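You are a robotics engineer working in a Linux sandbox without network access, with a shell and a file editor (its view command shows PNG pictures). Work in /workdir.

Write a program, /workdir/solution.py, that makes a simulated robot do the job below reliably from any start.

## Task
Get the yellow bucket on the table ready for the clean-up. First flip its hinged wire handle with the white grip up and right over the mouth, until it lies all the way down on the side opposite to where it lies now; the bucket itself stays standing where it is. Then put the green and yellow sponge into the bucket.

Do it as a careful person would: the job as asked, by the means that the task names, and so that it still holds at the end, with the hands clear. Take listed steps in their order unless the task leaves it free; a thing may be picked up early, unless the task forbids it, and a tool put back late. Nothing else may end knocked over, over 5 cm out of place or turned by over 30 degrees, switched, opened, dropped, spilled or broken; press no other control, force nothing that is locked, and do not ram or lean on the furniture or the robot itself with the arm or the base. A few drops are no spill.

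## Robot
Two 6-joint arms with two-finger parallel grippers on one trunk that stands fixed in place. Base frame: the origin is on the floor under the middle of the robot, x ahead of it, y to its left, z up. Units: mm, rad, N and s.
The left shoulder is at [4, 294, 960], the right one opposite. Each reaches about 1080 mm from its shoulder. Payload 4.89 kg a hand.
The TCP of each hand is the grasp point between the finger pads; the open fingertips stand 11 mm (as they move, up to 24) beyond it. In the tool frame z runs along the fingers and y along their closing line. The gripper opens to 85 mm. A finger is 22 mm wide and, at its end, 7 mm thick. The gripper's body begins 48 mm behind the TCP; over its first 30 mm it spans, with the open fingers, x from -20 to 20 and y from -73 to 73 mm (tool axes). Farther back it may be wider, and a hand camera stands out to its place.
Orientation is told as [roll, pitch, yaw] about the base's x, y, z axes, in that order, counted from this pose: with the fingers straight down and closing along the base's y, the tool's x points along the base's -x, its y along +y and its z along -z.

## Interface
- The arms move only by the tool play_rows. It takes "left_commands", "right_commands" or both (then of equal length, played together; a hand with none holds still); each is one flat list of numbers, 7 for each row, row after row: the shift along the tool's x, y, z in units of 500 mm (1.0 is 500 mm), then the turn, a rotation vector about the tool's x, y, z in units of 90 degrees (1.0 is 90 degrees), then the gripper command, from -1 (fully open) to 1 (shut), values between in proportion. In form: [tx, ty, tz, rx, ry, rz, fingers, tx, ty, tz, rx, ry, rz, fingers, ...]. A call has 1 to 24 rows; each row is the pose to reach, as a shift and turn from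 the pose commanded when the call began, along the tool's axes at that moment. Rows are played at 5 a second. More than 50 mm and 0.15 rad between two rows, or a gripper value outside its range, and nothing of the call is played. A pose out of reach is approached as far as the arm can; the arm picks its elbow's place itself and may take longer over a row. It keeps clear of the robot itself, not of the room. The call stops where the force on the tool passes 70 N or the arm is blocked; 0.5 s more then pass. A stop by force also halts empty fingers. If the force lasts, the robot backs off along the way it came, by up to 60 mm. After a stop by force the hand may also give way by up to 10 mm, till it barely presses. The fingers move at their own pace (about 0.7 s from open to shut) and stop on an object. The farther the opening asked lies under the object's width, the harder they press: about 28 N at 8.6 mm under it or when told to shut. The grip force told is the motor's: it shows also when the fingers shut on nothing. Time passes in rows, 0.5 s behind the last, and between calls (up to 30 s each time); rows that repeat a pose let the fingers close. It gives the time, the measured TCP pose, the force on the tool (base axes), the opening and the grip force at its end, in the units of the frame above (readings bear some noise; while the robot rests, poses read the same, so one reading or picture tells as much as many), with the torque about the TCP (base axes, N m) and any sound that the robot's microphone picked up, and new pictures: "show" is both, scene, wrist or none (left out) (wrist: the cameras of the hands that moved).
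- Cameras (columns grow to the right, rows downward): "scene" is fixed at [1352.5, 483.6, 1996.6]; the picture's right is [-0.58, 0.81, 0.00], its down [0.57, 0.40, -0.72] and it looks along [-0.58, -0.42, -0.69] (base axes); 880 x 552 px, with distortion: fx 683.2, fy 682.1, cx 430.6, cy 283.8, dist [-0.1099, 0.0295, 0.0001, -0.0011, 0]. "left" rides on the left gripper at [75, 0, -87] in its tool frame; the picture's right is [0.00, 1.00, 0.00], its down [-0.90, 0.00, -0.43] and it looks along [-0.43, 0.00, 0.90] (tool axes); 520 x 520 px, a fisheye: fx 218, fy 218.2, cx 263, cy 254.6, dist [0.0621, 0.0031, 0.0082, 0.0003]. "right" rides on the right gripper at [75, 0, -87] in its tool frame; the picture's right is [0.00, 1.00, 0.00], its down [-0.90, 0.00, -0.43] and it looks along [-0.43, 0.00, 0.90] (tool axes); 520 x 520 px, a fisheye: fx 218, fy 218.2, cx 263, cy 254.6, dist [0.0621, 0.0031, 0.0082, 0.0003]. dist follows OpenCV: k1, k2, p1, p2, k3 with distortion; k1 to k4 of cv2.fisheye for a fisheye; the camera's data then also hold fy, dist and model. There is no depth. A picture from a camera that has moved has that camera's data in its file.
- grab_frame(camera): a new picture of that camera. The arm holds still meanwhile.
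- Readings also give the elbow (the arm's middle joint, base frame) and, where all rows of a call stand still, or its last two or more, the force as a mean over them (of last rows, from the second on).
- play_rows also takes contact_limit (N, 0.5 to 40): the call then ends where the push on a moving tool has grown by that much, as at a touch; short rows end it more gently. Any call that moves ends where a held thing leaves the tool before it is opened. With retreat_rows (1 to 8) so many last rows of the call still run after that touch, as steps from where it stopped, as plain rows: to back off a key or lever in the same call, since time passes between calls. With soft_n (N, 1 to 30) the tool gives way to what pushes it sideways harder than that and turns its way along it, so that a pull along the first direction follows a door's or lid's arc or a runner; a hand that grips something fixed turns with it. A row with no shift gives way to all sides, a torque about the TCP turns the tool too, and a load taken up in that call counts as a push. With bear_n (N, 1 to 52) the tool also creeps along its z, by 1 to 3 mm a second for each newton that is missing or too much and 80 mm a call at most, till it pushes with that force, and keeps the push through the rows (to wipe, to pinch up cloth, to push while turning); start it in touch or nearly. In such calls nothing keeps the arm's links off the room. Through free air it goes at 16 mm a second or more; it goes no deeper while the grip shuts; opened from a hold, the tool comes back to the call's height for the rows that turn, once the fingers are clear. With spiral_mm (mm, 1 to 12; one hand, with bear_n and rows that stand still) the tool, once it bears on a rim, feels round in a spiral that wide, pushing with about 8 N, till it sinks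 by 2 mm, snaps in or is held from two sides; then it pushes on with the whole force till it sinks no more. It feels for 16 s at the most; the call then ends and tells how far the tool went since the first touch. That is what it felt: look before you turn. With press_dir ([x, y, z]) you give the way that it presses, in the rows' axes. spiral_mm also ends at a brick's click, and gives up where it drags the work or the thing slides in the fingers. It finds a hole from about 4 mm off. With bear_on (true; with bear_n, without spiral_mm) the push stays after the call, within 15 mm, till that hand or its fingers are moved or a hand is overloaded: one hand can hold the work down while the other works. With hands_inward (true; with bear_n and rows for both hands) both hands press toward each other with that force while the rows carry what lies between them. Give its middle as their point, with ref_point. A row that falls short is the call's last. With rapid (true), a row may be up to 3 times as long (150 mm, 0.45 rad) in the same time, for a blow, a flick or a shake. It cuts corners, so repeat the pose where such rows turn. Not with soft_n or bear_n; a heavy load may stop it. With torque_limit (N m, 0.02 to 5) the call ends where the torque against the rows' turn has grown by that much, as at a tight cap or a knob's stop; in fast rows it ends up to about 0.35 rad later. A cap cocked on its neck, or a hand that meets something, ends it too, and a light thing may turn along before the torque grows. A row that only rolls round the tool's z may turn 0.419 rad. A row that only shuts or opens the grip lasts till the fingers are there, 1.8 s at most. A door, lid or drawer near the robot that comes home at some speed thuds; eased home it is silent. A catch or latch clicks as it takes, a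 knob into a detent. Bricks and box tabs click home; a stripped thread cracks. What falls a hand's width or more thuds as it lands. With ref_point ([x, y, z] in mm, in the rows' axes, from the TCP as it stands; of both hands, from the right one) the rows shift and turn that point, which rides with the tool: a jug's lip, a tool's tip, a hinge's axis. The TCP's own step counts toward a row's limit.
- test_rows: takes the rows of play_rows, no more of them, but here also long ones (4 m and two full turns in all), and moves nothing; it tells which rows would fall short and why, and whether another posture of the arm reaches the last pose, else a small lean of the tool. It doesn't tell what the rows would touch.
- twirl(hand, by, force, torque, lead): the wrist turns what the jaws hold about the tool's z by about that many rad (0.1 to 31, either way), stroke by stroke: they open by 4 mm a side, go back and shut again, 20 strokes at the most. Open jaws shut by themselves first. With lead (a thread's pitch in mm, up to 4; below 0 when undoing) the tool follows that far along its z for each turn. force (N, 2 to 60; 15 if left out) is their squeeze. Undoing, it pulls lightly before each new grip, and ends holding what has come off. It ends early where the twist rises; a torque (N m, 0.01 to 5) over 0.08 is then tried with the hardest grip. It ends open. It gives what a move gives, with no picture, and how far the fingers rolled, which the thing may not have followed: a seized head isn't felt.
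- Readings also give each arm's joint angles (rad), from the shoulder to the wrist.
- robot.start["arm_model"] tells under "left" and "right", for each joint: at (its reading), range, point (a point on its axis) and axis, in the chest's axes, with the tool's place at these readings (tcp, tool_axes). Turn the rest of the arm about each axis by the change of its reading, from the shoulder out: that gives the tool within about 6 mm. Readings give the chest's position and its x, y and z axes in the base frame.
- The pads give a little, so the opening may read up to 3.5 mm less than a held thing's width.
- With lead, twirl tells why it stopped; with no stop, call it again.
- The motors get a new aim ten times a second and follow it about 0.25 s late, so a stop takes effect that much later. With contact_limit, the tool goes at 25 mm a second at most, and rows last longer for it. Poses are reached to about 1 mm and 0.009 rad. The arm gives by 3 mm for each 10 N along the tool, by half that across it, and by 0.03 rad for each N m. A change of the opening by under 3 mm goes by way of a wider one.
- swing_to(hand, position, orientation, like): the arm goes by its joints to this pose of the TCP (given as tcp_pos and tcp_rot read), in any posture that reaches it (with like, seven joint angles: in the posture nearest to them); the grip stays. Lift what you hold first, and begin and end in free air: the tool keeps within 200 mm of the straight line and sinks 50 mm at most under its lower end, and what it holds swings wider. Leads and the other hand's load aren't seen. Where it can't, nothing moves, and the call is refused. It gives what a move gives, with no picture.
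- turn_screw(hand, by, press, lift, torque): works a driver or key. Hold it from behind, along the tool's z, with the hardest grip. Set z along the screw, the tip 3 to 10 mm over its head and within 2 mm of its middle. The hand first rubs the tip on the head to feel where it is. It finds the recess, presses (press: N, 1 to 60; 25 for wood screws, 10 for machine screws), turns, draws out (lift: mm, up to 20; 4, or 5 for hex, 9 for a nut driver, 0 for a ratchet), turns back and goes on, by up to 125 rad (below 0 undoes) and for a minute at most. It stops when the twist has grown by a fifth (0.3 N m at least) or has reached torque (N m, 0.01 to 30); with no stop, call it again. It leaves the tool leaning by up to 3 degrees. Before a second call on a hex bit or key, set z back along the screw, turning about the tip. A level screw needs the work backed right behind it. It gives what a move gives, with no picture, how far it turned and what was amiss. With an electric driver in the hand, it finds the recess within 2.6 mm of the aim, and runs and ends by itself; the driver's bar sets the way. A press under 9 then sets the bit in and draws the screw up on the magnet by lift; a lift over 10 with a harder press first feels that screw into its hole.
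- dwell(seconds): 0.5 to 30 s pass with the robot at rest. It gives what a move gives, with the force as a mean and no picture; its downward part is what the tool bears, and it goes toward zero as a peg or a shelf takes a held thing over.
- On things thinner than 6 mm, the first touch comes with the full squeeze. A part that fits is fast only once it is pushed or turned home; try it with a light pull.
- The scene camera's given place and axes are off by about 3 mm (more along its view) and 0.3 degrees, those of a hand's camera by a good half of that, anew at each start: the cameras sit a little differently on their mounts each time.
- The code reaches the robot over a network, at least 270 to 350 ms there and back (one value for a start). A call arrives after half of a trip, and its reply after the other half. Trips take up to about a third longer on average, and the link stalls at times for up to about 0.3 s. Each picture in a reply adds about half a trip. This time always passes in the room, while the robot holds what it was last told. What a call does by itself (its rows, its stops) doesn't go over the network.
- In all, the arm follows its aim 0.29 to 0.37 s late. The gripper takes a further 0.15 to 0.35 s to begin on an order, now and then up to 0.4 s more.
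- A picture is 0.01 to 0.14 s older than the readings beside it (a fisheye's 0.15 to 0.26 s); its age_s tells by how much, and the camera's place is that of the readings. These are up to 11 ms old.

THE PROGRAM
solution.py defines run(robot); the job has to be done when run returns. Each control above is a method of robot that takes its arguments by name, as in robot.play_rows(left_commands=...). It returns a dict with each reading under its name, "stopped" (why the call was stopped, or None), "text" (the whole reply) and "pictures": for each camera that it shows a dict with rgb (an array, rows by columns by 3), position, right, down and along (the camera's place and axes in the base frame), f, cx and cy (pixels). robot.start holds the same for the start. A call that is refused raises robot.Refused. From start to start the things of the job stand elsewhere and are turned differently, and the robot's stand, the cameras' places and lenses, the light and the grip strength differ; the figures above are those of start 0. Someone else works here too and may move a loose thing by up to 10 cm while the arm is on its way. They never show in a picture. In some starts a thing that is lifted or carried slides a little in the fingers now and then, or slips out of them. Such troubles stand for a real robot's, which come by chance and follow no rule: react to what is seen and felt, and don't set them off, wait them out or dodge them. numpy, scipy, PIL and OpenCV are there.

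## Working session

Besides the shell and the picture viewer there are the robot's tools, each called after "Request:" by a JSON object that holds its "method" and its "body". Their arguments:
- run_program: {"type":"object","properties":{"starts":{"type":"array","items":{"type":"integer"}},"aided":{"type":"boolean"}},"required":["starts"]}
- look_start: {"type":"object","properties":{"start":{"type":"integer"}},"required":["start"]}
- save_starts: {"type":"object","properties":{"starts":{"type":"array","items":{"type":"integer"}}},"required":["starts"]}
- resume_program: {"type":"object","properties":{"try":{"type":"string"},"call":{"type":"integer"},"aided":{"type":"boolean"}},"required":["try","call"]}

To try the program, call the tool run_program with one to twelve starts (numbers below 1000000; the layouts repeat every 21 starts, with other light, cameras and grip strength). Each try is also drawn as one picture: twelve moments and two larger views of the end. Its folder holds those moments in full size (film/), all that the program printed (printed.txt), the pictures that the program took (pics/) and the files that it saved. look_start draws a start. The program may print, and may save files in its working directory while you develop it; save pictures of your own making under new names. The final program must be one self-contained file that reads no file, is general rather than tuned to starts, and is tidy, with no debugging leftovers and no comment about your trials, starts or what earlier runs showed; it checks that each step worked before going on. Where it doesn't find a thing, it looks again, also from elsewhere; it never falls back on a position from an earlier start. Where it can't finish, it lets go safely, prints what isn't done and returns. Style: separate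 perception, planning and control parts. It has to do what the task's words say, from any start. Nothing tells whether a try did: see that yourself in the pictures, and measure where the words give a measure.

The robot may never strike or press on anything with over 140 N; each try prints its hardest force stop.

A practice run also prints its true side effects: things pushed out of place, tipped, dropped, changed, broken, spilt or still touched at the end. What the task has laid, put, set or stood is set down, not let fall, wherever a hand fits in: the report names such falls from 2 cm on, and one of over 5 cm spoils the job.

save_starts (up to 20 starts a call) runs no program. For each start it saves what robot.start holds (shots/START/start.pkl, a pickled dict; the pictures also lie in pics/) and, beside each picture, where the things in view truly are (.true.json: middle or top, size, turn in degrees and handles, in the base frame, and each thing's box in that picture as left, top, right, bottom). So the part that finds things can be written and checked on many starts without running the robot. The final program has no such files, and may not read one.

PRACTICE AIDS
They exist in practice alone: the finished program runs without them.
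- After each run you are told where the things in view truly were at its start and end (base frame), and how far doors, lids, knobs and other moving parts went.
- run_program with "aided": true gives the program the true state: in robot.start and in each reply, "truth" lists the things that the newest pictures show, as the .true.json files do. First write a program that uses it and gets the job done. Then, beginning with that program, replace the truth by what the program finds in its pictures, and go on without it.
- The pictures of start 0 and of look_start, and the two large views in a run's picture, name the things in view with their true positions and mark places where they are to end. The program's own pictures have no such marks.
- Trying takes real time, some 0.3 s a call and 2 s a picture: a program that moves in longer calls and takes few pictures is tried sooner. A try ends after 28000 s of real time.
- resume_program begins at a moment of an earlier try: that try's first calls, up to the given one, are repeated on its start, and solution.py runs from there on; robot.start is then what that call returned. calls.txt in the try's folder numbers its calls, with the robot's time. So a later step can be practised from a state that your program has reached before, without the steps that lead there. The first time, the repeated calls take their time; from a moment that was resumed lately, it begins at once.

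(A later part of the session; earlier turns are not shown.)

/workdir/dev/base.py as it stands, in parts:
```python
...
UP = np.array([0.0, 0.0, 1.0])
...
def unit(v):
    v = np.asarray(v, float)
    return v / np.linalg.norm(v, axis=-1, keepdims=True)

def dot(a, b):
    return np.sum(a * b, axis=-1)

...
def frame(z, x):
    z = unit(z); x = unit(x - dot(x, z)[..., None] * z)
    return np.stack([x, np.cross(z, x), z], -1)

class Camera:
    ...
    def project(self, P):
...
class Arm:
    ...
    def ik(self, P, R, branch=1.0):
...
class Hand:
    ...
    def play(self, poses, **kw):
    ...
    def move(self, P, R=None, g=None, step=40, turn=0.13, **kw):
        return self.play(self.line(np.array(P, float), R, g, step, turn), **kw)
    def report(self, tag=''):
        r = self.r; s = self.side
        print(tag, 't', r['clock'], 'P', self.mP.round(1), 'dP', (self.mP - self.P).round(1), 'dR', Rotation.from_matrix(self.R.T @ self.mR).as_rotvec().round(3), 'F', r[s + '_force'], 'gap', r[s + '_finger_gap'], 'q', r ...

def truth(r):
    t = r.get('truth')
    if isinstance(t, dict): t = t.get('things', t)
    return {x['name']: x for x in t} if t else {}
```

Request:
{"method": "run_program", "body": {"starts": [6], "aided": true}}

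```text
start 6: the program ran to its end; ended at 20 s after 14 calls; force stops 0; side effects: none; picture: runs/004_start6/film.png
truly, at the start (base frame, mm): bucket handle middle [645.0, -183.0, 1018.0], turned to 93.0 degrees (shut 93.0, open -93.0); sponge middle [445.0, 166.0, 796.0]; bucket middle [711.0, -68.0, 912.0], turned -30.0 degrees
truly, at the end (base frame, mm): bucket handle middle [645.0, -183.0, 1018.0], turned to 93.0 degrees (shut 93.0, open -93.0); sponge middle [445.0, 166.0, 796.0]; bucket middle [711.0, -68.0, 912.0], turned -30.0 degrees
truly, parts that move: bucket handle turns from 93 (shut) to -93 (open) degrees: 93 at the start, 93 to 93 on the way, 93 at the end
': 'sponge', 'centre': [445.0, 166.0, 796.0], 'corners': [[499.0, 165.0, 797.0], [425.0, 216.0, 783.0], [392.0, 166.0, 797.0], [466.0, 116.0, 809.0]], 'top_z': 812.0}, {'name': 'bucket', 'centre': [711.0, -68.0, 912.0], 'size': [280.0, 276.0, 265.0], 'yaw': -30.0, 'tilt': 0, 'foot_top_z': [780.0, 1045.0]}]
ik [0.315 0.76  0.251 1.125 1.608 0.313] 6.4128857857805315
 t 3.9 P [ 735.6  -68.7 1250. ] dP [-0.3 -0.7  2.4] dR [0.    0.001 0.002] F [-0.5, -0.1, -0.3] gap 85.4 q [0.314, 0.768, 0.0, 0.227, 1.11, 1.609, 0.314]
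ik [0.296 0.805 0.377 1.366 1.627 0.291] 14.441332820331695
 t 6.8 P [ 801.   -68.1 1184.2] dP [-0.3 -0.1  0.2] dR [0.001 0.    0.001] F [-0.9, 0.3, -0.3] gap 85.4 q [0.297, 0.806, 0.0, 0.374, 1.363, 1.628, 0.293]
ik [0.137 0.457 1.041 1.496 1.571 0.137] 107.97950135482427
 t 9.3 P [ 712.1 -193.9 1127.5] dP [-1.3  0.9 -0.4] dR [-0.003 -0.004 -0.   ] F [0.3, -0.2, 0.6] gap 85.4 q [0.136, 0.45, 0.0, 1.052, 1.504, 1.567, 0.136]
ik [0.428 1.087 0.    1.321 1.676 0.416] -44.53117519233717
ik [0.354 0.398 1.059 1.572 1.613 0.351] 111.69388898634907
 t 11.6 P [ 655.6  -67.  1169.2] dP [-0.5  1.   1.4] dR [ 0.002 -0.003  0.002] F [0.1, -0.4, 0.4] gap 85.4 q [0.356, 0.396, 0.0, 1.058, 1.573, 1.616, 0.356]
ik [-0.291 -0.353  2.015  1.897  0.745 -0.032] 379.9181131841141
 t 14.6 P [ 511.  -229.  1188.4] dP [-1.4  0.9  1.5] dR [-0.006 -0.006 -0.003] F [-0.4, 1.0, -0.2] gap 85.4 q [-0.293, -0.36, 0.0, 2.021, 1.901, 0.738, -0.033]
ik [-0.46  -0.091  2.378  2.204  0.343 -0.24 ] 511.1098979429127
 t 16.9 P [ 534.3 -250.6 1037.3] dP [0.1 0.4 0.7] dR [-0.003 -0.001  0.001] F [0.5, 0.2, 0.0] gap 85.4 q [-0.461, -0.091, 0.0, 2.377, 2.203, 0.339, -0.241]
taken
clock: 19.7
left_tcp_pos: [374.5, 102.3, 1280.1]
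left_tcp_rot: [0.0, 0.0, 0.0]
left_force: [0.4, 0.5, -0.4]
left_mean force: [0.21, -0.26, 0.08]
left_torque: [0.01, -0.02, 0.0]
left_finger_gap: 85.2
left_finger_force: 0.0
left_joint angles: [0.487, -0.094, 0.0, 1.304, 1.208, 1.571, 0.487]
left_elbow: [21.1, 430.8, 1381.7]
right_tcp_pos: [534.4, -251.0, 1037.4]
right_tcp_rot: [1.227, -0.143, -0.38]
right_force: [0.0, -0.7, 0.3]
right_mean force: [-0.26, 0.16, 0.16]
right_torque: [0.01, 0.01, -0.01]
right_finger_gap: 42.5
right_finger_force: 0.2
right_joint angles: [-0.459, -0.093, 0.0, 2.377, 2.204, 0.342, -0.237]
right_elbow: [30.2, -394.8, 1383.3]
right joints allow a turn about the tool's z of: [3.316, -2.793]
chest position: [0.1, 0.1, 960.0]
chest axes: [[1.0, 0.0, 0.0], [0.0, 1.0, 0.0], [0.0, 0.0, 1.0]]
```

```bash
cd /workdir; ls runs/004_start6 runs/004_start6/pics; cat runs/004_start6/calls.txt | cut -c1-150; cat > dev/mont.py <<'E'
import sys
from PIL import Image
out,cols,w=sys.argv[1],int(sys.argv[2]),int(sys.argv[3]); fs=sys.argv[4:]
ims=[Image.open(f).convert('RGB') for f in fs]
ims=[i.resize((w,int(i.height*w/i.width)),Image.LANCZOS) for i in ims]
h=max(i.height for i in ims)
W=Image.new('RGB',(w*cols,h*((len(ims)+cols-1)//cols)))
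for k,i in enumerate(ims): W.paste(i,(w*(k%cols),h*(k//cols)))
W.save(out)
E
python3 dev/mont.py /tmp/z.png 3 600 $(ls runs/004_start6/pics/*right.png | tail -6)
```

```text
runs/004_start6:
calls.txt
film
film.png
pics
printed.txt
solution.py

runs/004_start6/pics:
000_left.json
000_left.png
000_right.json
000_right.png
000_scene.json
000_scene.png
002_right.json
002_right.png
005_right.json
005_right.png
007_right.json
007_right.png
009_right.json
009_right.png
012_right.json
012_right.png
014_right.json
014_right.png
015_scene.json
015_scene.png
1 3.9 s play_rows
2 4.2 s grab_frame
3 6.8 s play_rows
4 7.2 s grab_frame
5 9.3 s play_rows
6 9.7 s grab_frame
7 11.6 s play_rows
8 12.0 s grab_frame
9 14.6 s play_rows
10 14.9 s grab_frame
11 16.9 s play_rows
12 17.2 s grab_frame
13 17.8 s grab_frame
14 19.7 s play_rows
```

View /tmp/z.png

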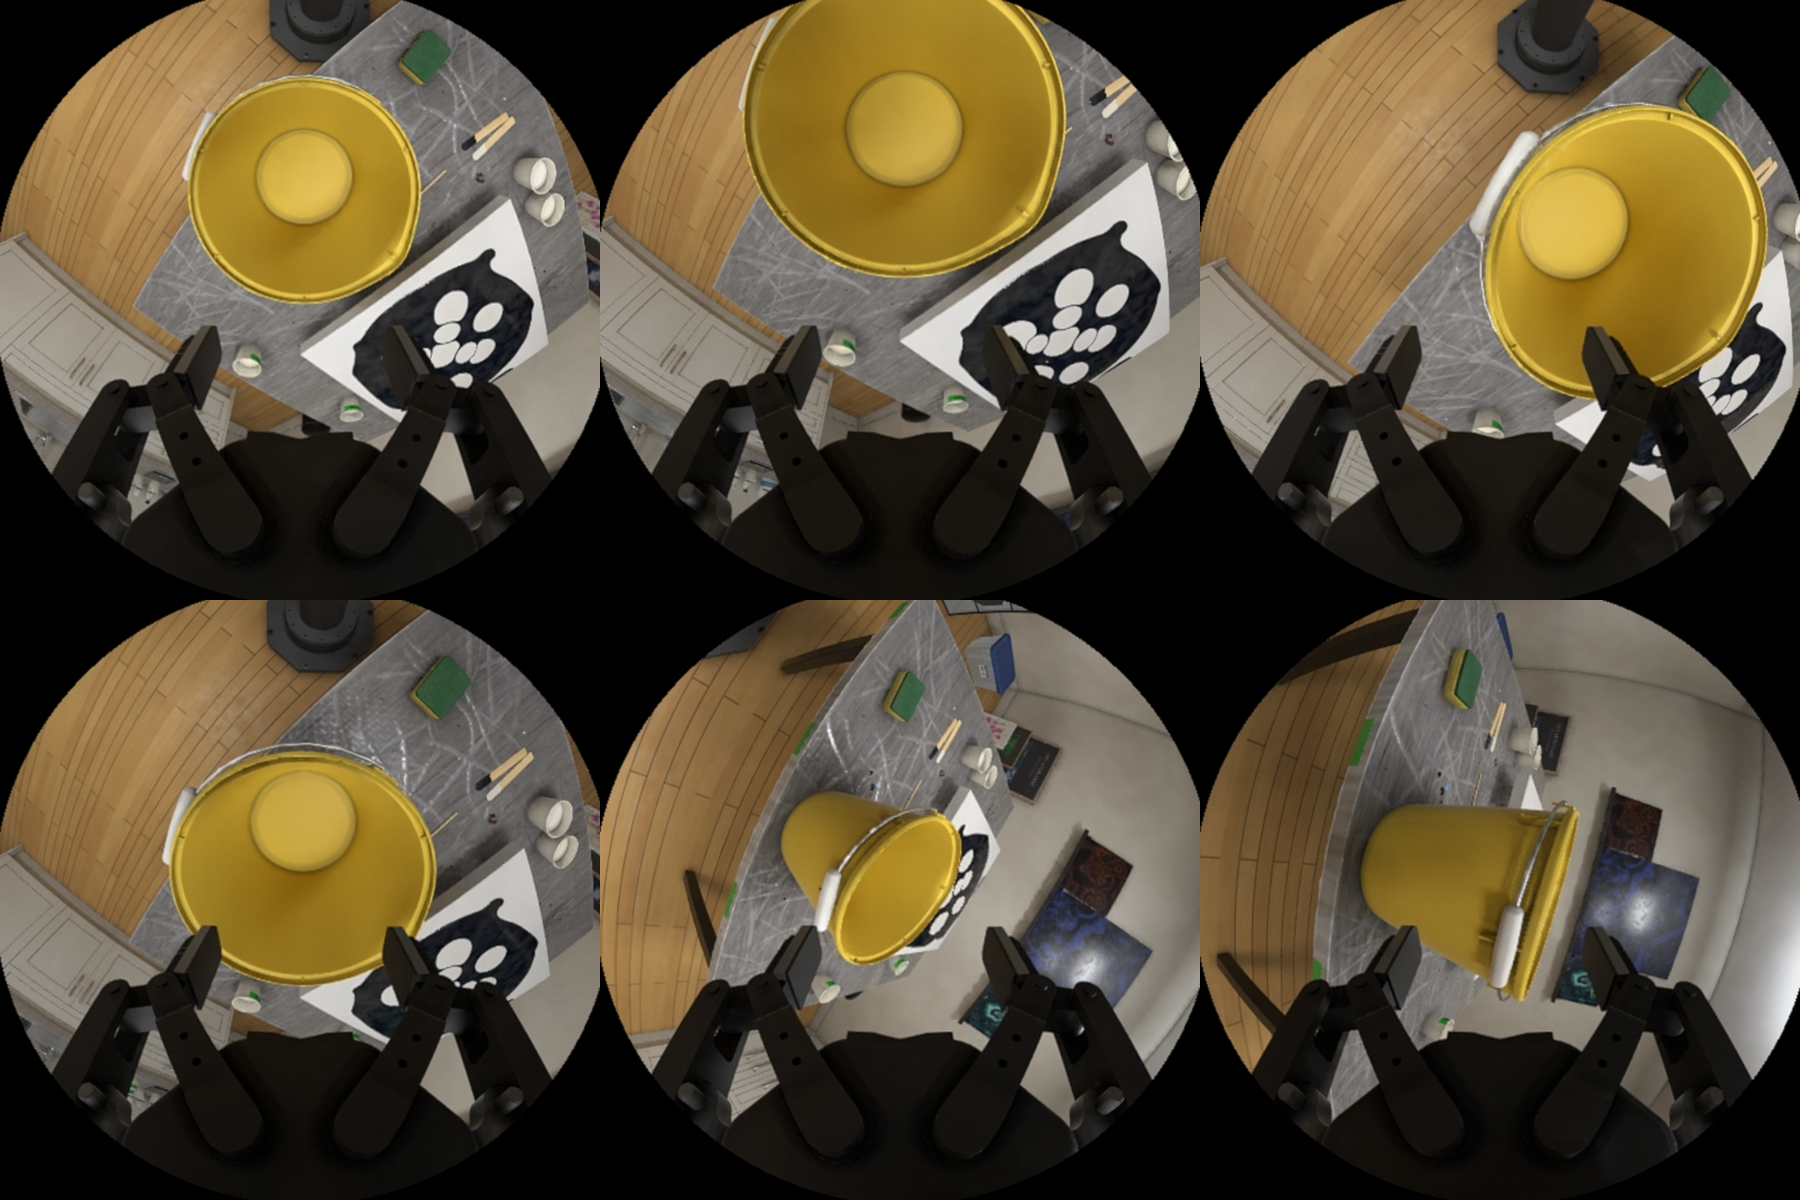

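```bash
cd /workdir/dev; cat > tools.py <<'E'
from base import *
import json, glob
from PIL import Image
def load(p):
    d=json.load(open(p[:-4]+'.json')); d['rgb']=np.array(Image.open(p).convert('RGB')); return d
def rect(cam,o,ex,ey,rx,ry,s=2.0,grid=20):
    xs=np.arange(rx[0],rx[1],1/s); ys=np.arange(ry[1],ry[0],-1/s)
    P=o+xs[None,:,None]*ex+ys[:,None,None]*ey
    uv=cam.project(P).astype(np.float32)
    im=cv2.remap(cam.rgb,uv[...,0],uv[...,1],cv2.INTER_CUBIC)
    for x in range(int(np.ceil(rx[0]/grid))*grid,int(rx[1]),grid):
        for y in range(int(np.ceil(ry[0]/grid))*grid,int(ry[1]),grid):
            cv2.circle(im,(int((x-rx[0])*s),int((ry[1]-y)*s)),2 if x and y else 3,(255,0,0),-1)
    return im
def save(p,im): Image.fromarray(im).save(p)
E
cat > /tmp/a.py <<'E'
import sys; sys.path.insert(0,'/workdir/dev')
from tools import *
D='/workdir/runs/004_start6/pics/'
a=np.radians(-30); ax=np.array([np.cos(a),np.sin(a),0]); sp=np.cross(UP,ax)
C=lambda n:Camera(load(D+n+'_right.png'))
o=np.array([711,-68,1045.])
r=(-170,170)
i1=rect(C('002'),o,ax,sp,r,r,2.5); i2=rect(C('005'),o,ax,sp,r,r,2.5)
i3=rect(C('007'),o-[0,0,28],ax,sp,(-85,85),(-180,-100),5,10)
i4=rect(C('014'),o-sp*146,ax,UP,(-85,85),(-60,20),5,10)
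save('/tmp/z.png',np.vstack([np.hstack([i1,i2]),np.hstack([i3,i4])]))
E
python3 /tmp/a.py
```

```text
(no output)
```

View /tmp/z.png

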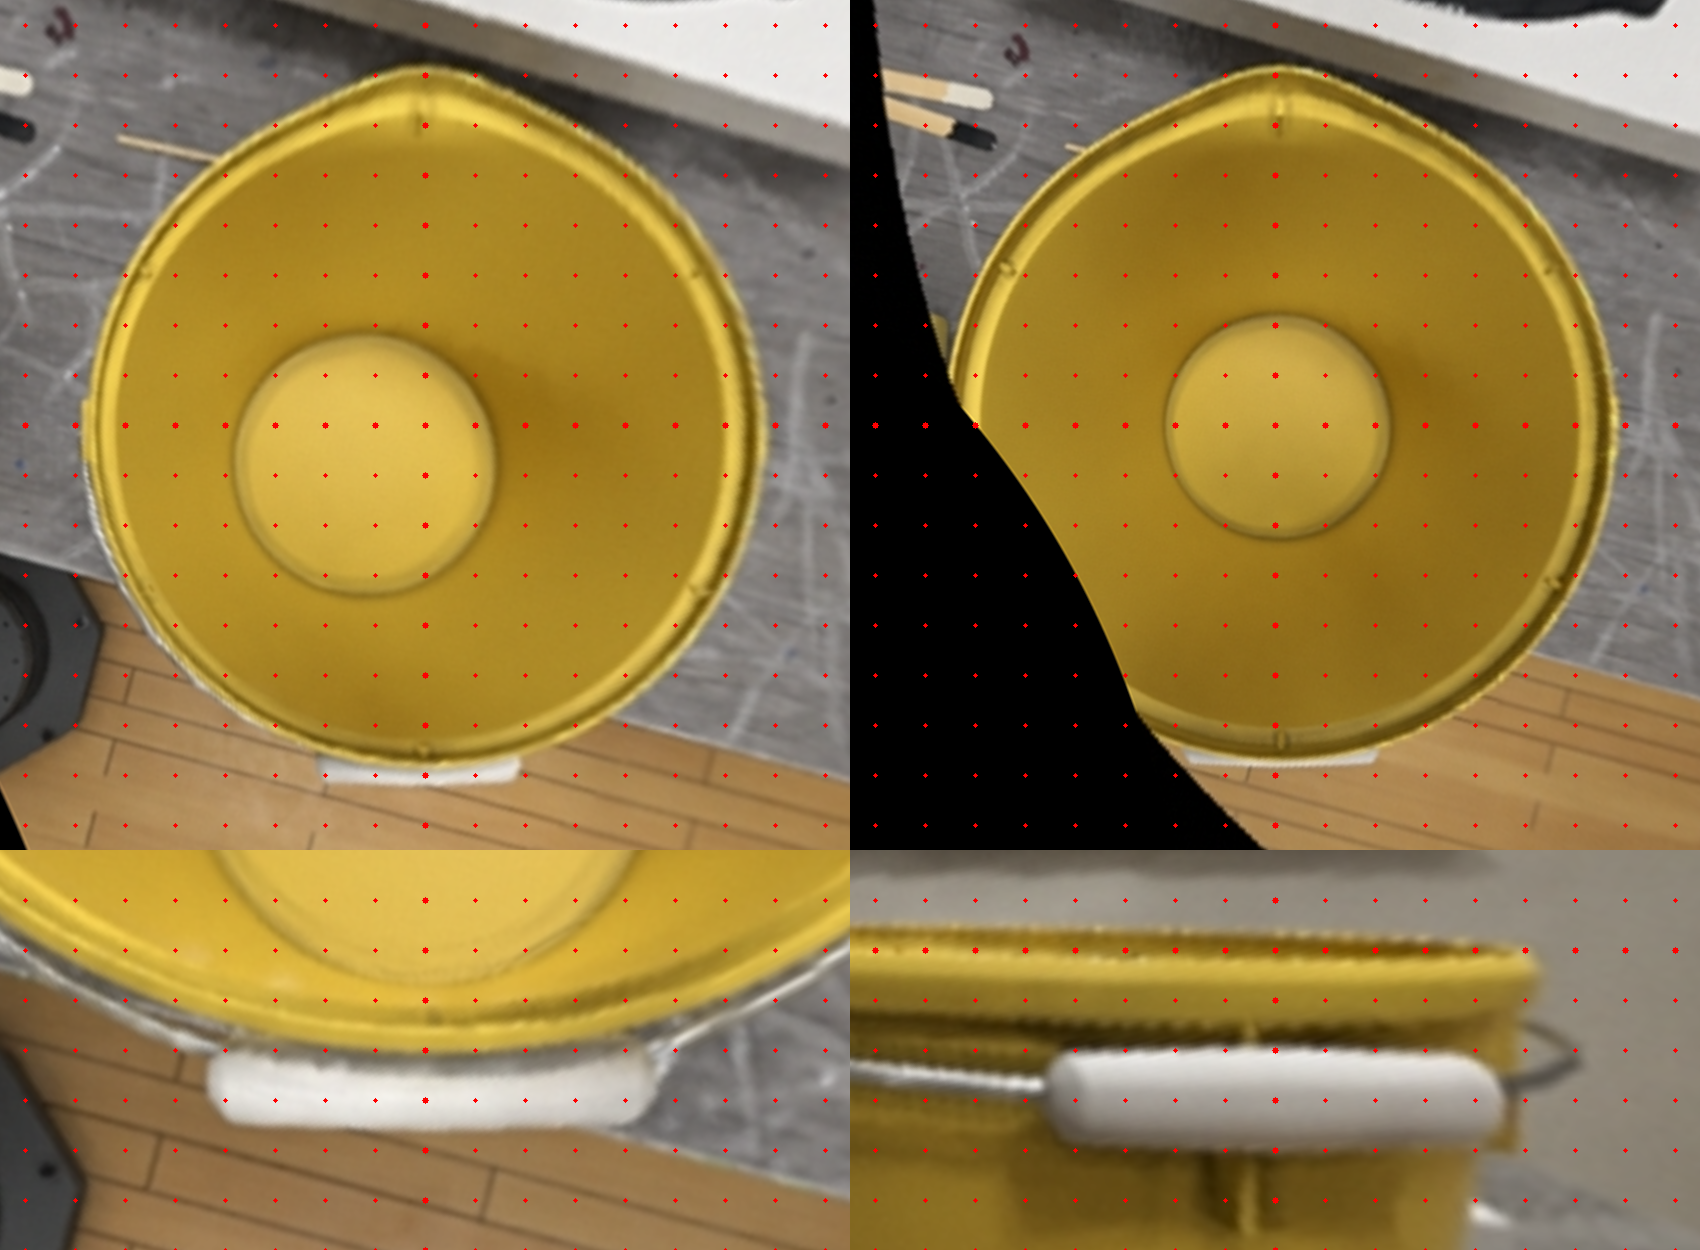

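```bash
cd /workdir/dev && cat > exp2.py <<'E'
def run(robot):
    T = truth(robot.start)
    h = Hand(robot, 'right'); A = Arm('right')
    piv = np.array(T['bucket handle']['pivot']); g = np.array(T['bucket handle']['handles'][0])
    s = unit((g - piv) * [1, 1, 0]); a = np.cross(UP, s)
    if a[0] < 0: a = -a
    def pose(th, back=0, gap=36, off=0.0):
        th = np.radians(th)
        r = np.sin(th) * s + np.cos(th) * UP
        ps = np.radians(30)
        z = np.cos(ps) * a - np.sin(ps) * r
        R = frame(z, r)
        tip = piv + r * 150 - a * 24
        return tip - z * (22 + back) + off * np.cross(r, a), R, 1 - 2 * gap / 85
    def now(tag):
        r = robot.grab_frame(camera='scene'); t = truth(r)
        h.report(tag); print('    ', t['bucket handle']['now'], t['bucket']['centre'], t['bucket']['tilt'], r.get('sound'))
    for th in range(93, -94, -31): print(th, A.ik(*pose(th)[:2]))
    P, R, g = pose(93, 60)
    h.move(P + [0, 0, 150], R, g); h.move(P, R); robot.grab_frame(camera='right')
    h.move(*pose(93), step=15); robot.grab_frame(camera='right'); now('in')
    for th0, th1 in ((93, 60), (60, 30)):
        h.play([pose(t) for t in np.linspace(th0, th1, 7)[1:]]); now(th1)
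    h.play([pose(t) for t in np.linspace(30, 60, 7)[1:]]); now('back 60')
    h.play([pose(t) for t in np.linspace(60, 0, 13)[1:]]); now(0)
    for th0, th1 in ((0, -10), (-10, -20), (-20, -40), (-40, -70), (-70, -85), (-85, -93)):
        h.play([pose(t) for t in np.linspace(th0, th1, 7)[1:]]); now(th1)
    robot.grab_frame(camera='right')
    h.move(*pose(-93, 60), step=15); now('out')
    h.move(h.P + [0, 0, 150]); now('up')
E
cat base.py exp2.py > ../solution.py
```

```text
(no output)
```

Request:
{"method": "run_program", "body": {"starts": [6], "aided": true}}

```text
start 6: the program ran to its end; ended at 40 s after 31 calls; force stops 0; side effects: none; picture: runs/005_start6/film.png
truly, at the start (base frame, mm): bucket handle middle [645.0, -183.0, 1018.0], turned to 93.0 degrees (shut 93.0, open -93.0); sponge middle [445.0, 166.0, 796.0]; bucket middle [711.0, -68.0, 912.0], turned -30.0 degrees
truly, at the end (base frame, mm): bucket handle middle [777.0, 48.0, 1018.0], turned to -93.0 degrees (shut 93.0, open -93.0); sponge middle [445.0, 166.0, 796.0]; bucket middle [712.0, -67.0, 912.0], turned -30.0 degrees; bamboo swirl stick middle [746.0, 181.0, 782.0], turned -42.0 degrees
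truly, parts that move: bucket handle turns from 93 (shut) to -93 (open) degrees: 93 at the start, -93 to 93 on the way, -93 at the end
2, 0.0, 2.25, 4.52, 1.871, -1.534]
     93.0 [711.0, -68.0, 912.0] 0 None
60 t 12.1 P [ 603.9 -168.  1105.3] dP [-0.5 -0.3 -0.2] dR [-0.001 -0.001 -0.002] F [0.7, -0.3, -0.4] gap 36.3 q [0.374, 0.255, 0.0, 2.192, 3.74, 1.986, -1.923]
     63.6 [711.0, -68.0, 912.0] 0 None
30 t 14.8 P [ 633.8 -115.7 1166. ] dP [0.1 0.8 1.6] dR [-0.002  0.003 -0.   ] F [-0.6, -0.2, 0.1] gap 36.3 q [0.511, 0.216, 0.0, 1.855, 3.061, 2.234, -2.171]
     33.3 [711.0, -67.0, 912.0] 0 None
back 60 t 17.5 P [ 605.5 -167.8 1105. ] dP [ 1.1 -0.1 -0.5] dR [-0.002 -0.003 -0.002] F [1.0, 0.5, -0.7] gap 36.3 q [0.37, 0.255, 0.0, 2.19, 3.737, 1.979, -1.922]
     63.9 [711.0, -67.0, 912.0] 0 None
0 t 21.4 P [ 673.2  -46.9 1185.8] dP [-0.4 -0.3 -0.2] dR [-0.002 -0.003  0.002] F [0.6, -0.6, 0.1] gap 36.3 q [0.625, 0.408, 0.0, 1.421, 2.445, 2.477, -2.302]
     4.0 [712.0, -67.0, 912.0] 0 None
-10 t 24.1 P [ 687.   -22.4 1183.6] dP [-0.5 -0.   0. ] dR [-0.002 -0.001  0.001] F [-0.2, -0.9, 0.7] gap 36.3 q [0.656, 0.503, 0.0, 1.26, 2.234, 2.555, -2.321]
     -6.2 [712.0, -67.0, 912.0] 0 None
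-20 t 26.9 P [7.0110e+02 8.0000e-01 1.1763e+03] dP [ 0.2 -0.4  0. ] dR [-0.001 -0.002 -0.   ] F [0.4, 0.5, -0.2] gap 36.3 q [0.681, 0.606, 0.0, 1.094, 2.014, 2.623, -2.328]
     -23.1 [712.0, -67.0, 912.0] 0 None
-40 t 29.4 P [ 717.5   29.4 1160. ] dP [ -7.5 -13.8  11.7] dR [ 0.058 -0.002  0.101] F [-0.4, 0.5, -0.2] gap 36.3 q [0.707, 0.761, 0.0, 0.846, 1.681, 2.709, -2.302]
     -36.3 [712.0, -67.0, 912.0] 0 None
-70 t 31.1 P [ 717.4   29.4 1160. ] dP [-31.3 -55.3  79.9] dR [ 0.32  -0.002  0.554] F [0.7, 0.1, -0.6] gap 36.3 q [0.707, 0.759, 0.0, 0.846, 1.681, 2.709, -2.304]
     -36.3 [712.0, -67.0, 912.0] 0 None
-85 t 32.8 P [ 717.4   29.4 1160. ] dP [-35.8 -63.2 121. ] dR [ 0.451 -0.002  0.781] F [0.0, 0.1, 0.9] gap 36.3 q [0.707, 0.759, 0.0, 0.846, 1.681, 2.709, -2.304]
     -36.3 [712.0, -67.0, 912.0] 0 None
-93 t 34.6 P [ 717.4   29.4 1160. ] dP [-36.  -63.6 143.4] dR [ 0.521 -0.002  0.901] F [0.0, 0.4, 1.1] gap 36.3 q [0.707, 0.759, 0.0, 0.846, 1.681, 2.709, -2.304]
     -36.3 [712.0, -67.0, 912.0] 0 None
out t 37.4 P [ 678.9   69.4 1184.9] dP [-44.2 -75.3 169.9] dR [0.52  0.001 0.903] F [0.8, -0.3, -0.1] gap 36.3 q [0.778, 0.787, 0.0, 0.698, 1.414, 2.71, -2.14]
     -93.0 [712.0, -67.0, 912.0] 0 None
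up t 39.3 P [ 665.    43.9 1202. ] dP [ -58.1 -100.8   37. ] dR [0.52  0.001 0.905] F [-0.4, 0.4, -0.1] gap 36.3 q [0.768, 0.691, 0.0, 0.827, 1.471, 2.71, -2.166]
     -93.0 [712.0, -67.0, 912.0] 0 None
```

```bash
cd /workdir; head -12 runs/005_start6/printed.txt | cut -c1-220; ls runs/005_start6/film; python3 dev/mont.py /tmp/z.png 2 880 $(ls runs/005_start6/pics/*scene.png | sed -n '2p;3p;6p;9p')
```

```text
93 (array([ 0.30620176,  0.67207143,  2.24657348,  4.51685507,  1.87303225,
       -1.53360273]), np.float64(462.21680552078885))
62 (array([ 0.36491489,  0.27153365,  2.2061457 ,  3.79073147,  1.97122521,
       -1.89992778]), np.float64(447.47524397784935))
31 (array([ 0.50379785,  0.2120891 ,  1.87357456,  3.08798754,  2.22074837,
       -2.16614791]), np.float64(332.29629115729057))
0 (array([ 0.62586565,  0.4098797 ,  1.42145748,  2.45232301,  2.47949159,
       -2.30749695]), np.float64(197.43244828580578))
-31 (array([ 0.70392322,  0.73153954,  0.89493475,  1.74951706,  2.6950514 ,
       -2.31362078]), np.float64(80.29868152374422))
-62 (array([ 0.74431568,  1.26234785,  0.        ,  0.66756907,  2.85425081,
       -2.09570798]), np.float64(-17.781442847916082))
00_0s.png
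01_6s.png
02_12s.png
03_15s.png
04_18s.png
05_24s.png
06_27s.png
07_31s.png
08_33s.png
09_35s.png
10_40s.png
11_40s.png
```

View /tmp/z.png

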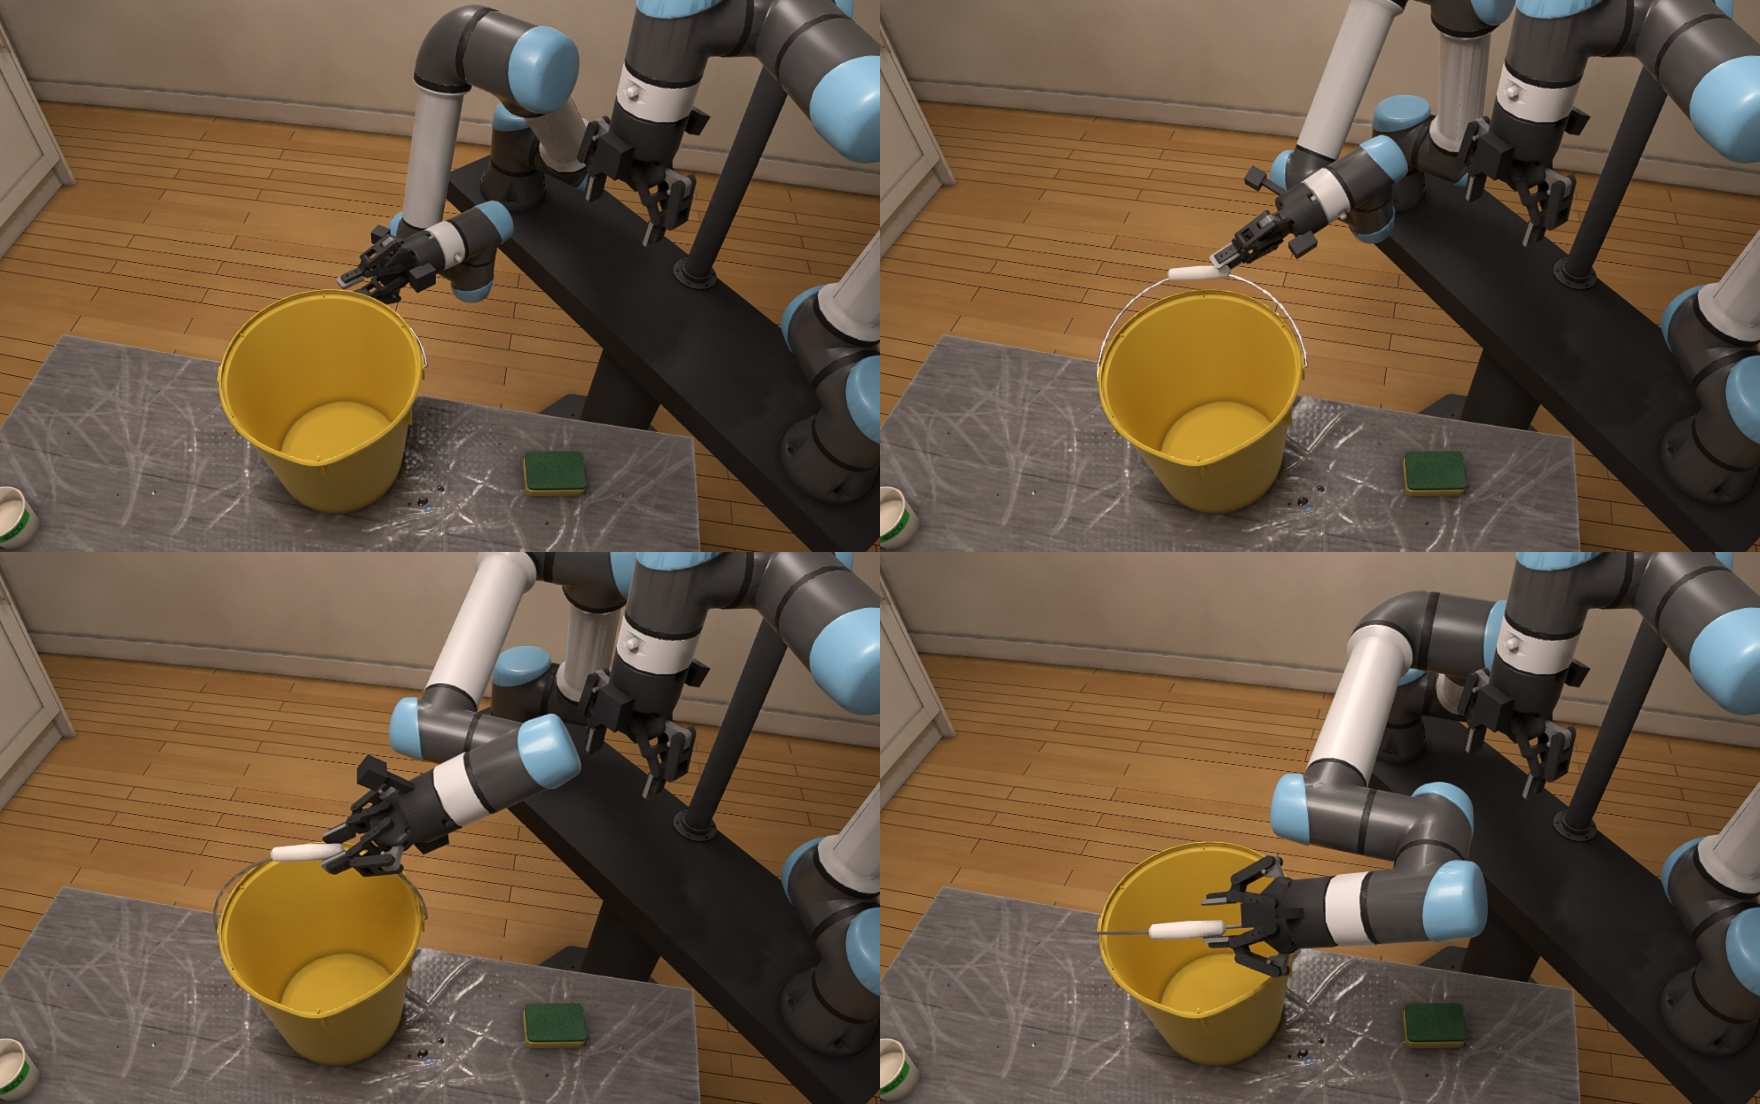

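```bash
cd /workdir/dev && cat >> base.py <<'E'

def fk(A, q):
    q1, q2, q4, q5, q6, q7 = q
    u = np.array([np.cos(q1), np.sin(q1), 0]); v = np.cross(UP, u); p = q2 + q4 - q5
    e = np.cos(p) * u - np.sin(p) * UP; n = np.sin(p) * u + np.cos(p) * UP
    z = -n * np.sin(q6) + v * np.cos(q6)
    x = -e * np.cos(q7) + np.cross(e, z) * np.sin(q7)
    W = A.B + 425 * (np.sin(q2) * u + np.cos(q2) * UP) + 392 * (np.sin(q2 + q4) * u + np.cos(q2 + q4) * UP) + 134 * v + 100 * e
    return (W + 242 * z) * A.M, frame(z * A.M, x * A.M)

def rows_of(h, poses):
    rows = []
    for P, R, g in poses:
        rows += list(h.R.T @ (P - h.P) / 500) + list(Rotation.from_matrix(h.R.T @ R).as_rotvec() / (np.pi / 2)) + [g]
    return [float(x) for x in rows]
E
cat > exp3.py <<'E'
def run(robot):
    h = Hand(robot, 'right'); A = Arm('right')
    q0 = np.array([-0.1, 0.0, 1.3, 1.6, 1.57, 0.0])
    h.move(*fk(A, q0)); h.report()
    first = True
    for q5 in (1.6, 3.0):
      for q7 in (-2.8, -2.3, -1.57, -0.8, 0, 0.8, 1.57, 2.3):
        qs = [q0 + (np.array([-0.1, 0, 1.3, q5, 1.57, q7]) - q0) * t for t in np.linspace(0.125, 1, 8)]
        qs += [np.array([-0.1, 0, 1.3, q5, q6, q7]) for q6 in np.linspace(2.2, 2.95, 16)]
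        r = robot.test_rows(right_commands=rows_of(h, [fk(A, q) + (0.1,) for q in qs]))
        if first: print({k: v for k, v in r.items() if k != 'truth'}); first = False
        print(q5, q7, r['text'][:250].replace('\n', ' | '))
E
cat base.py exp3.py > ../solution.py
```

```text
(no output)
```

Request:
{"method": "run_program", "body": {"starts": [6], "aided": true}}

```text
start 6: the program ran to its end; ended at 8 s after 17 calls; force stops 0; side effects: none; picture: runs/006_start6/film.png
truly, at the start (base frame, mm): bucket handle middle [645.0, -183.0, 1018.0], turned to 93.0 degrees (shut 93.0, open -93.0); sponge middle [445.0, 166.0, 796.0]; bucket middle [711.0, -68.0, 912.0], turned -30.0 degrees
truly, at the end (base frame, mm): bucket handle middle [645.0, -183.0, 1018.0], turned to 93.0 degrees (shut 93.0, open -93.0); sponge middle [445.0, 166.0, 796.0]; bucket middle [711.0, -68.0, 912.0], turned -30.0 degrees
truly, parts that move: bucket handle turns from 93 (shut) to -93 (open) degrees: 93 at the start, 93 to 93 on the way, 93 at the end
s in reach': '', 'pictures': {}}
1.6 -2.8 every row is in reach
1.6 -2.3 right hand would fall short: row 17, 18, 19, 20, 21, 22, 23, 24 (row 17: the arm would meet the robot's body; short by 6.0 mm and 0.017 rad; no clear posture reaches the last pose from here; it does with the tool turned by [0.105, -0.052, 0.227] rad 
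1.6 -1.57 right hand would fall short: row 19, 20, 21, 22, 23, 24 (row 19: the arm would meet the robot's body; short by 7.0 mm and 0.035 rad; no clear posture reaches the last pose from here; it does with the tool turned by [-0.227, -0.017, 0.122] rad about t
1.6 -0.8 every row is in reach
1.6 0 every row is in reach
1.6 0.8 right hand would fall short: row 17, 18, 19, 20, 21, 22, 23, 24 (row 17: the arm would meet the robot's body; short by 8.0 mm and 0.035 rad; no clear posture reaches the last pose from here; it does with the tool turned by [-0.122, 0.052, -0.227] rad
1.6 1.57 right hand would fall short: row 19, 20, 21, 22, 23, 24 (row 19: the arm would meet the robot's body; short by 7.0 mm and 0.035 rad; no clear posture reaches the last pose from here; it does with the tool turned by [0.087, 0.035, -0.244] rad about th
1.6 2.3 every row is in reach
3.0 -2.8 every row is in reach
3.0 -2.3 right hand would fall short: row 17, 18, 19, 20, 21, 22, 23, 24 (row 17: the arm would meet the robot's body; short by 11.0 mm and 0.052 rad; no clear posture reaches the last pose from here; it does with the tool turned by [-0.209, -0.017, 0.14] rad
3.0 -1.57 right hand would fall short: row 18, 19, 20, 21, 22, 23, 24 (row 18: the arm would meet the robot's body; short by 5.0 mm and 0.017 rad; no clear posture reaches the last pose from here; it does with the tool turned by [-0.157, -0.017, -0.209] rad ab
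3.0 -0.8 every row is in reach
3.0 0 every row is in reach
3.0 0.8 right hand would fall short: row 17, 18, 19, 20, 21, 22, 23, 24 (row 17: the arm would meet the robot's body; short by 11.0 mm and 0.052 rad; no clear posture reaches the last pose from here; it does with the tool turned by [0.209, 0.017, -0.157] rad
3.0 1.57 right hand would fall short: row 18, 19, 20, 21, 22, 23, 24 (row 18: the arm would meet the robot's body; short by 5.0 mm and 0.017 rad; no clear posture reaches the last pose from here; it does with the tool turned by [0.262, 0.017, 0.035] rad about
3.0 2.3 right hand would fall short: row 16 (row 16: joint 3 at its end (1 is at the shoulder); short by 7.0 mm and 3.805 rad; another posture of the arm reaches the last pose)
```

```bash
cd /workdir/dev && cat > exp4.py <<'E'
def run(robot):
    T = truth(robot.start)
    h = Hand(robot, 'right'); A = Arm('right')
    L = Hand(robot, 'left')
    cam = Camera(robot.start['pictures']['scene'])
    L.move([250, 420, 1300])
    P = np.array([600, 50, 1250.0])
    d = unit(cam.pos - P - [0, 0, 60]); z = unit(-UP - dot(-UP, d) * d)
    out = []
    for x, g in ((np.cross(d, z), 50), (-d, 50), (-d, 85), (-d, 0)):
        R = frame(z, x); print(A.ik(P, R))
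        h.move(P, R, 1 - 2 * g / 85); h.report()
        r = robot.grab_frame(camera='scene'); out.append((r['pictures']['scene'], h.mP, h.mR))
    pickle.dump(out, open('grip.pkl', 'wb'))
    piv = np.array(T['bucket handle']['pivot'])
    for beta in (0, -12):
        b = np.radians(beta); u = unit((piv - A.B) * [1, 1, 0]); u = Rotation.from_rotvec(-0.18 * UP).apply(u)
        z = np.sin(b) * u - np.cos(b) * UP
        R = frame(z, -u)
        P = piv * [1, 1, 0] + u * (10 + beta * 1.5)
        h.move(P + [0, 0, 1120], R, -0.3)
        h.move(P + [0, 0, 900]); h.report('900')
        r = h.move(P + [0, 0, 800], step=10, contact_limit=3); h.report('contact'); print(r['right_torque'])
        r = robot.grab_frame(camera='scene'); print(truth(r)['bucket'])
        robot.grab_frame(camera='right')
        h.move(P + [0, 0, 1120])
E
cat base.py exp4.py > ../solution.py
```

```text
(no output)
```

Request:
{"method": "run_program", "body": {"starts": [6], "aided": true}}

```text
start 6: the program ran to its end; ended at 38 s after 21 calls; force stops 0; side effects: none; picture: runs/007_start6/film.png
truly, at the start (base frame, mm): bucket handle middle [645.0, -183.0, 1018.0], turned to 93.0 degrees (shut 93.0, open -93.0); sponge middle [445.0, 166.0, 796.0]; bucket middle [711.0, -68.0, 912.0], turned -30.0 degrees
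truly, at the end (base frame, mm): bucket handle middle [643.0, -181.0, 1018.0], turned to 93.0 degrees (shut 93.0, open -93.0); sponge middle [445.0, 166.0, 796.0]; bucket middle [707.0, -65.0, 912.0], turned -29.0 degrees; bamboo swirl stick middle [746.0, 181.0, 782.0], turned -42.0 degrees
truly, parts that move: bucket handle turns from 93 (shut) to -93 (open) degrees: 93 at the start, 93 to 93 on the way, 93 at the end
(array([0.39586293, 0.15847858, 1.47169135, 2.33261207, 1.18338572,
       1.15101189]), np.float64(210.9828810391797))
 t 5.6 P [ 599.4   52.7 1250.9] dP [-0.6  2.7  0.9] dR [ 0.008  0.001 -0.005] F [-0.5, 0.5, -0.6] gap 50.5 q [0.401, 0.162, 0.0, 1.461, 2.321, 1.19, 1.148]
(array([ 0.39586293,  0.15847858,  1.47169135,  2.33261207,  1.18338572,
       -0.41978444]), np.float64(210.9828810391797))
 t 9.7 P [ 599.9   49.8 1249.4] dP [-0.1 -0.2 -0.6] dR [ 0.002 -0.001 -0.002] F [-0.2, 0.3, 0.2] gap 50.5 q [0.396, 0.157, 0.0, 1.475, 2.337, 1.183, -0.421]
(array([ 0.39586293,  0.15847858,  1.47169135,  2.33261207,  1.18338572,
       -0.41978444]), np.float64(210.9828810391797))
 t 11.8 P [ 599.9   49.9 1249.3] dP [-0.1 -0.1 -0.7] dR [ 0.001 -0.001  0.001] F [0.5, -0.5, 0.3] gap 85.3 q [0.396, 0.157, 0.0, 1.475, 2.335, 1.183, -0.419]
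(array([ 0.39586293,  0.15847858,  1.47169135,  2.33261207,  1.18338572,
       -0.41978444]), np.float64(210.9828810391797))
 t 14.3 P [ 599.9   49.9 1249.3] dP [-0.1 -0.1 -0.7] dR [ 0.001 -0.001  0.001] F [0.2, 0.0, -0.1] gap 0.2 q [0.396, 0.157, 0.0, 1.475, 2.335, 1.183, -0.419]
900 t 19.5 P [720.4 -64.  899.4] dP [-0.1  0.9 -0.6] dR [ 0.002 -0.    -0.002] F [-0.1, 0.5, 0.8] gap 55.3 q [0.316, 0.7, 0.0, 1.248, 1.948, 1.573, -0.002]
STOP stopped in row 6 (right hand): the arm was blocked (forearm on something outside); the commanded pose is now the measured one
contact t 22.5 P [721.7 -63.4 861.2] dP [0. 0. 0.] dR [0. 0. 0.] F [0.1, 0.3, -0.3] gap 55.3 q [0.316, 0.738, 0.0, 1.288, 2.035, 1.574, -0.002]
[0.01, -0.05, 0.03]
{'name': 'bucket', 'centre': [711.0, -68.0, 911.0], 'size': [280.0, 276.0, 265.0], 'yaw': -30.0, 'tilt': 0, 'foot_top_z': [778.0, 1045.0]}
900 t 29.5 P [702.2 -73.3 897.5] dP [-1.2 -2.8 -2.5] dR [ 0.     0.007 -0.001] F [-0.2, 0.2, 0.6] gap 55.3 q [0.311, 0.77, 0.0, 1.086, 1.639, 1.573, -0.007]
STOP stopped in row 9 (right hand): the arm was blocked (forearm on something outside); the commanded pose is now the measured one
contact t 34.5 P [710.1 -70.9 852.4] dP [0. 0. 0.] dR [0. 0. 0.] F [-0.1, 0.1, -0.1] gap 55.3 q [0.311, 0.81, 0.0, 1.14, 1.765, 1.571, -0.003]
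[0.0, 0.02, -0.01]
{'name': 'bucket', 'centre': [707.0, -65.0, 912.0], 'size': [280.0, 276.0, 265.0], 'yaw': -29.0, 'tilt': 0, 'foot_top_z': [780.0, 1045.0]}
```

```bash
cd /workdir; ls runs/007_start6 runs/007_start6/pics | grep -v json | tr '\n' ' '; cat > /tmp/a.py <<'E'
import sys; sys.path.insert(0,'/workdir/dev')
from tools import *
o=pickle.load(open('/workdir/runs/007_start6/grip.pkl','rb'))
ims=[]
for i,(p,P,R) in enumerate(o[:3]):
    ex=R[:,0] if i==0 else R[:,1]
    ims.append(rect(Camera(p),P,ex,-R[:,2],(-120,120),(-40,320),2.4,20))
save('/tmp/z.png',np.hstack(ims))
E
python3 /tmp/a.py;  python3 dev/mont.py /tmp/z2.png 2 800 $(ls runs/007_start6/pics/*scene.png | tail -2)
```

```text
runs/007_start6: calls.txt film film.png grip.pkl pics printed.txt solution.py  runs/007_start6/pics: 000_left.png 000_right.png 000_scene.png 004_scene.png 006_scene.png 008_scene.png 010_scene.png 015_scene.png 016_right.png 022_scene.png 023_right.png 
```

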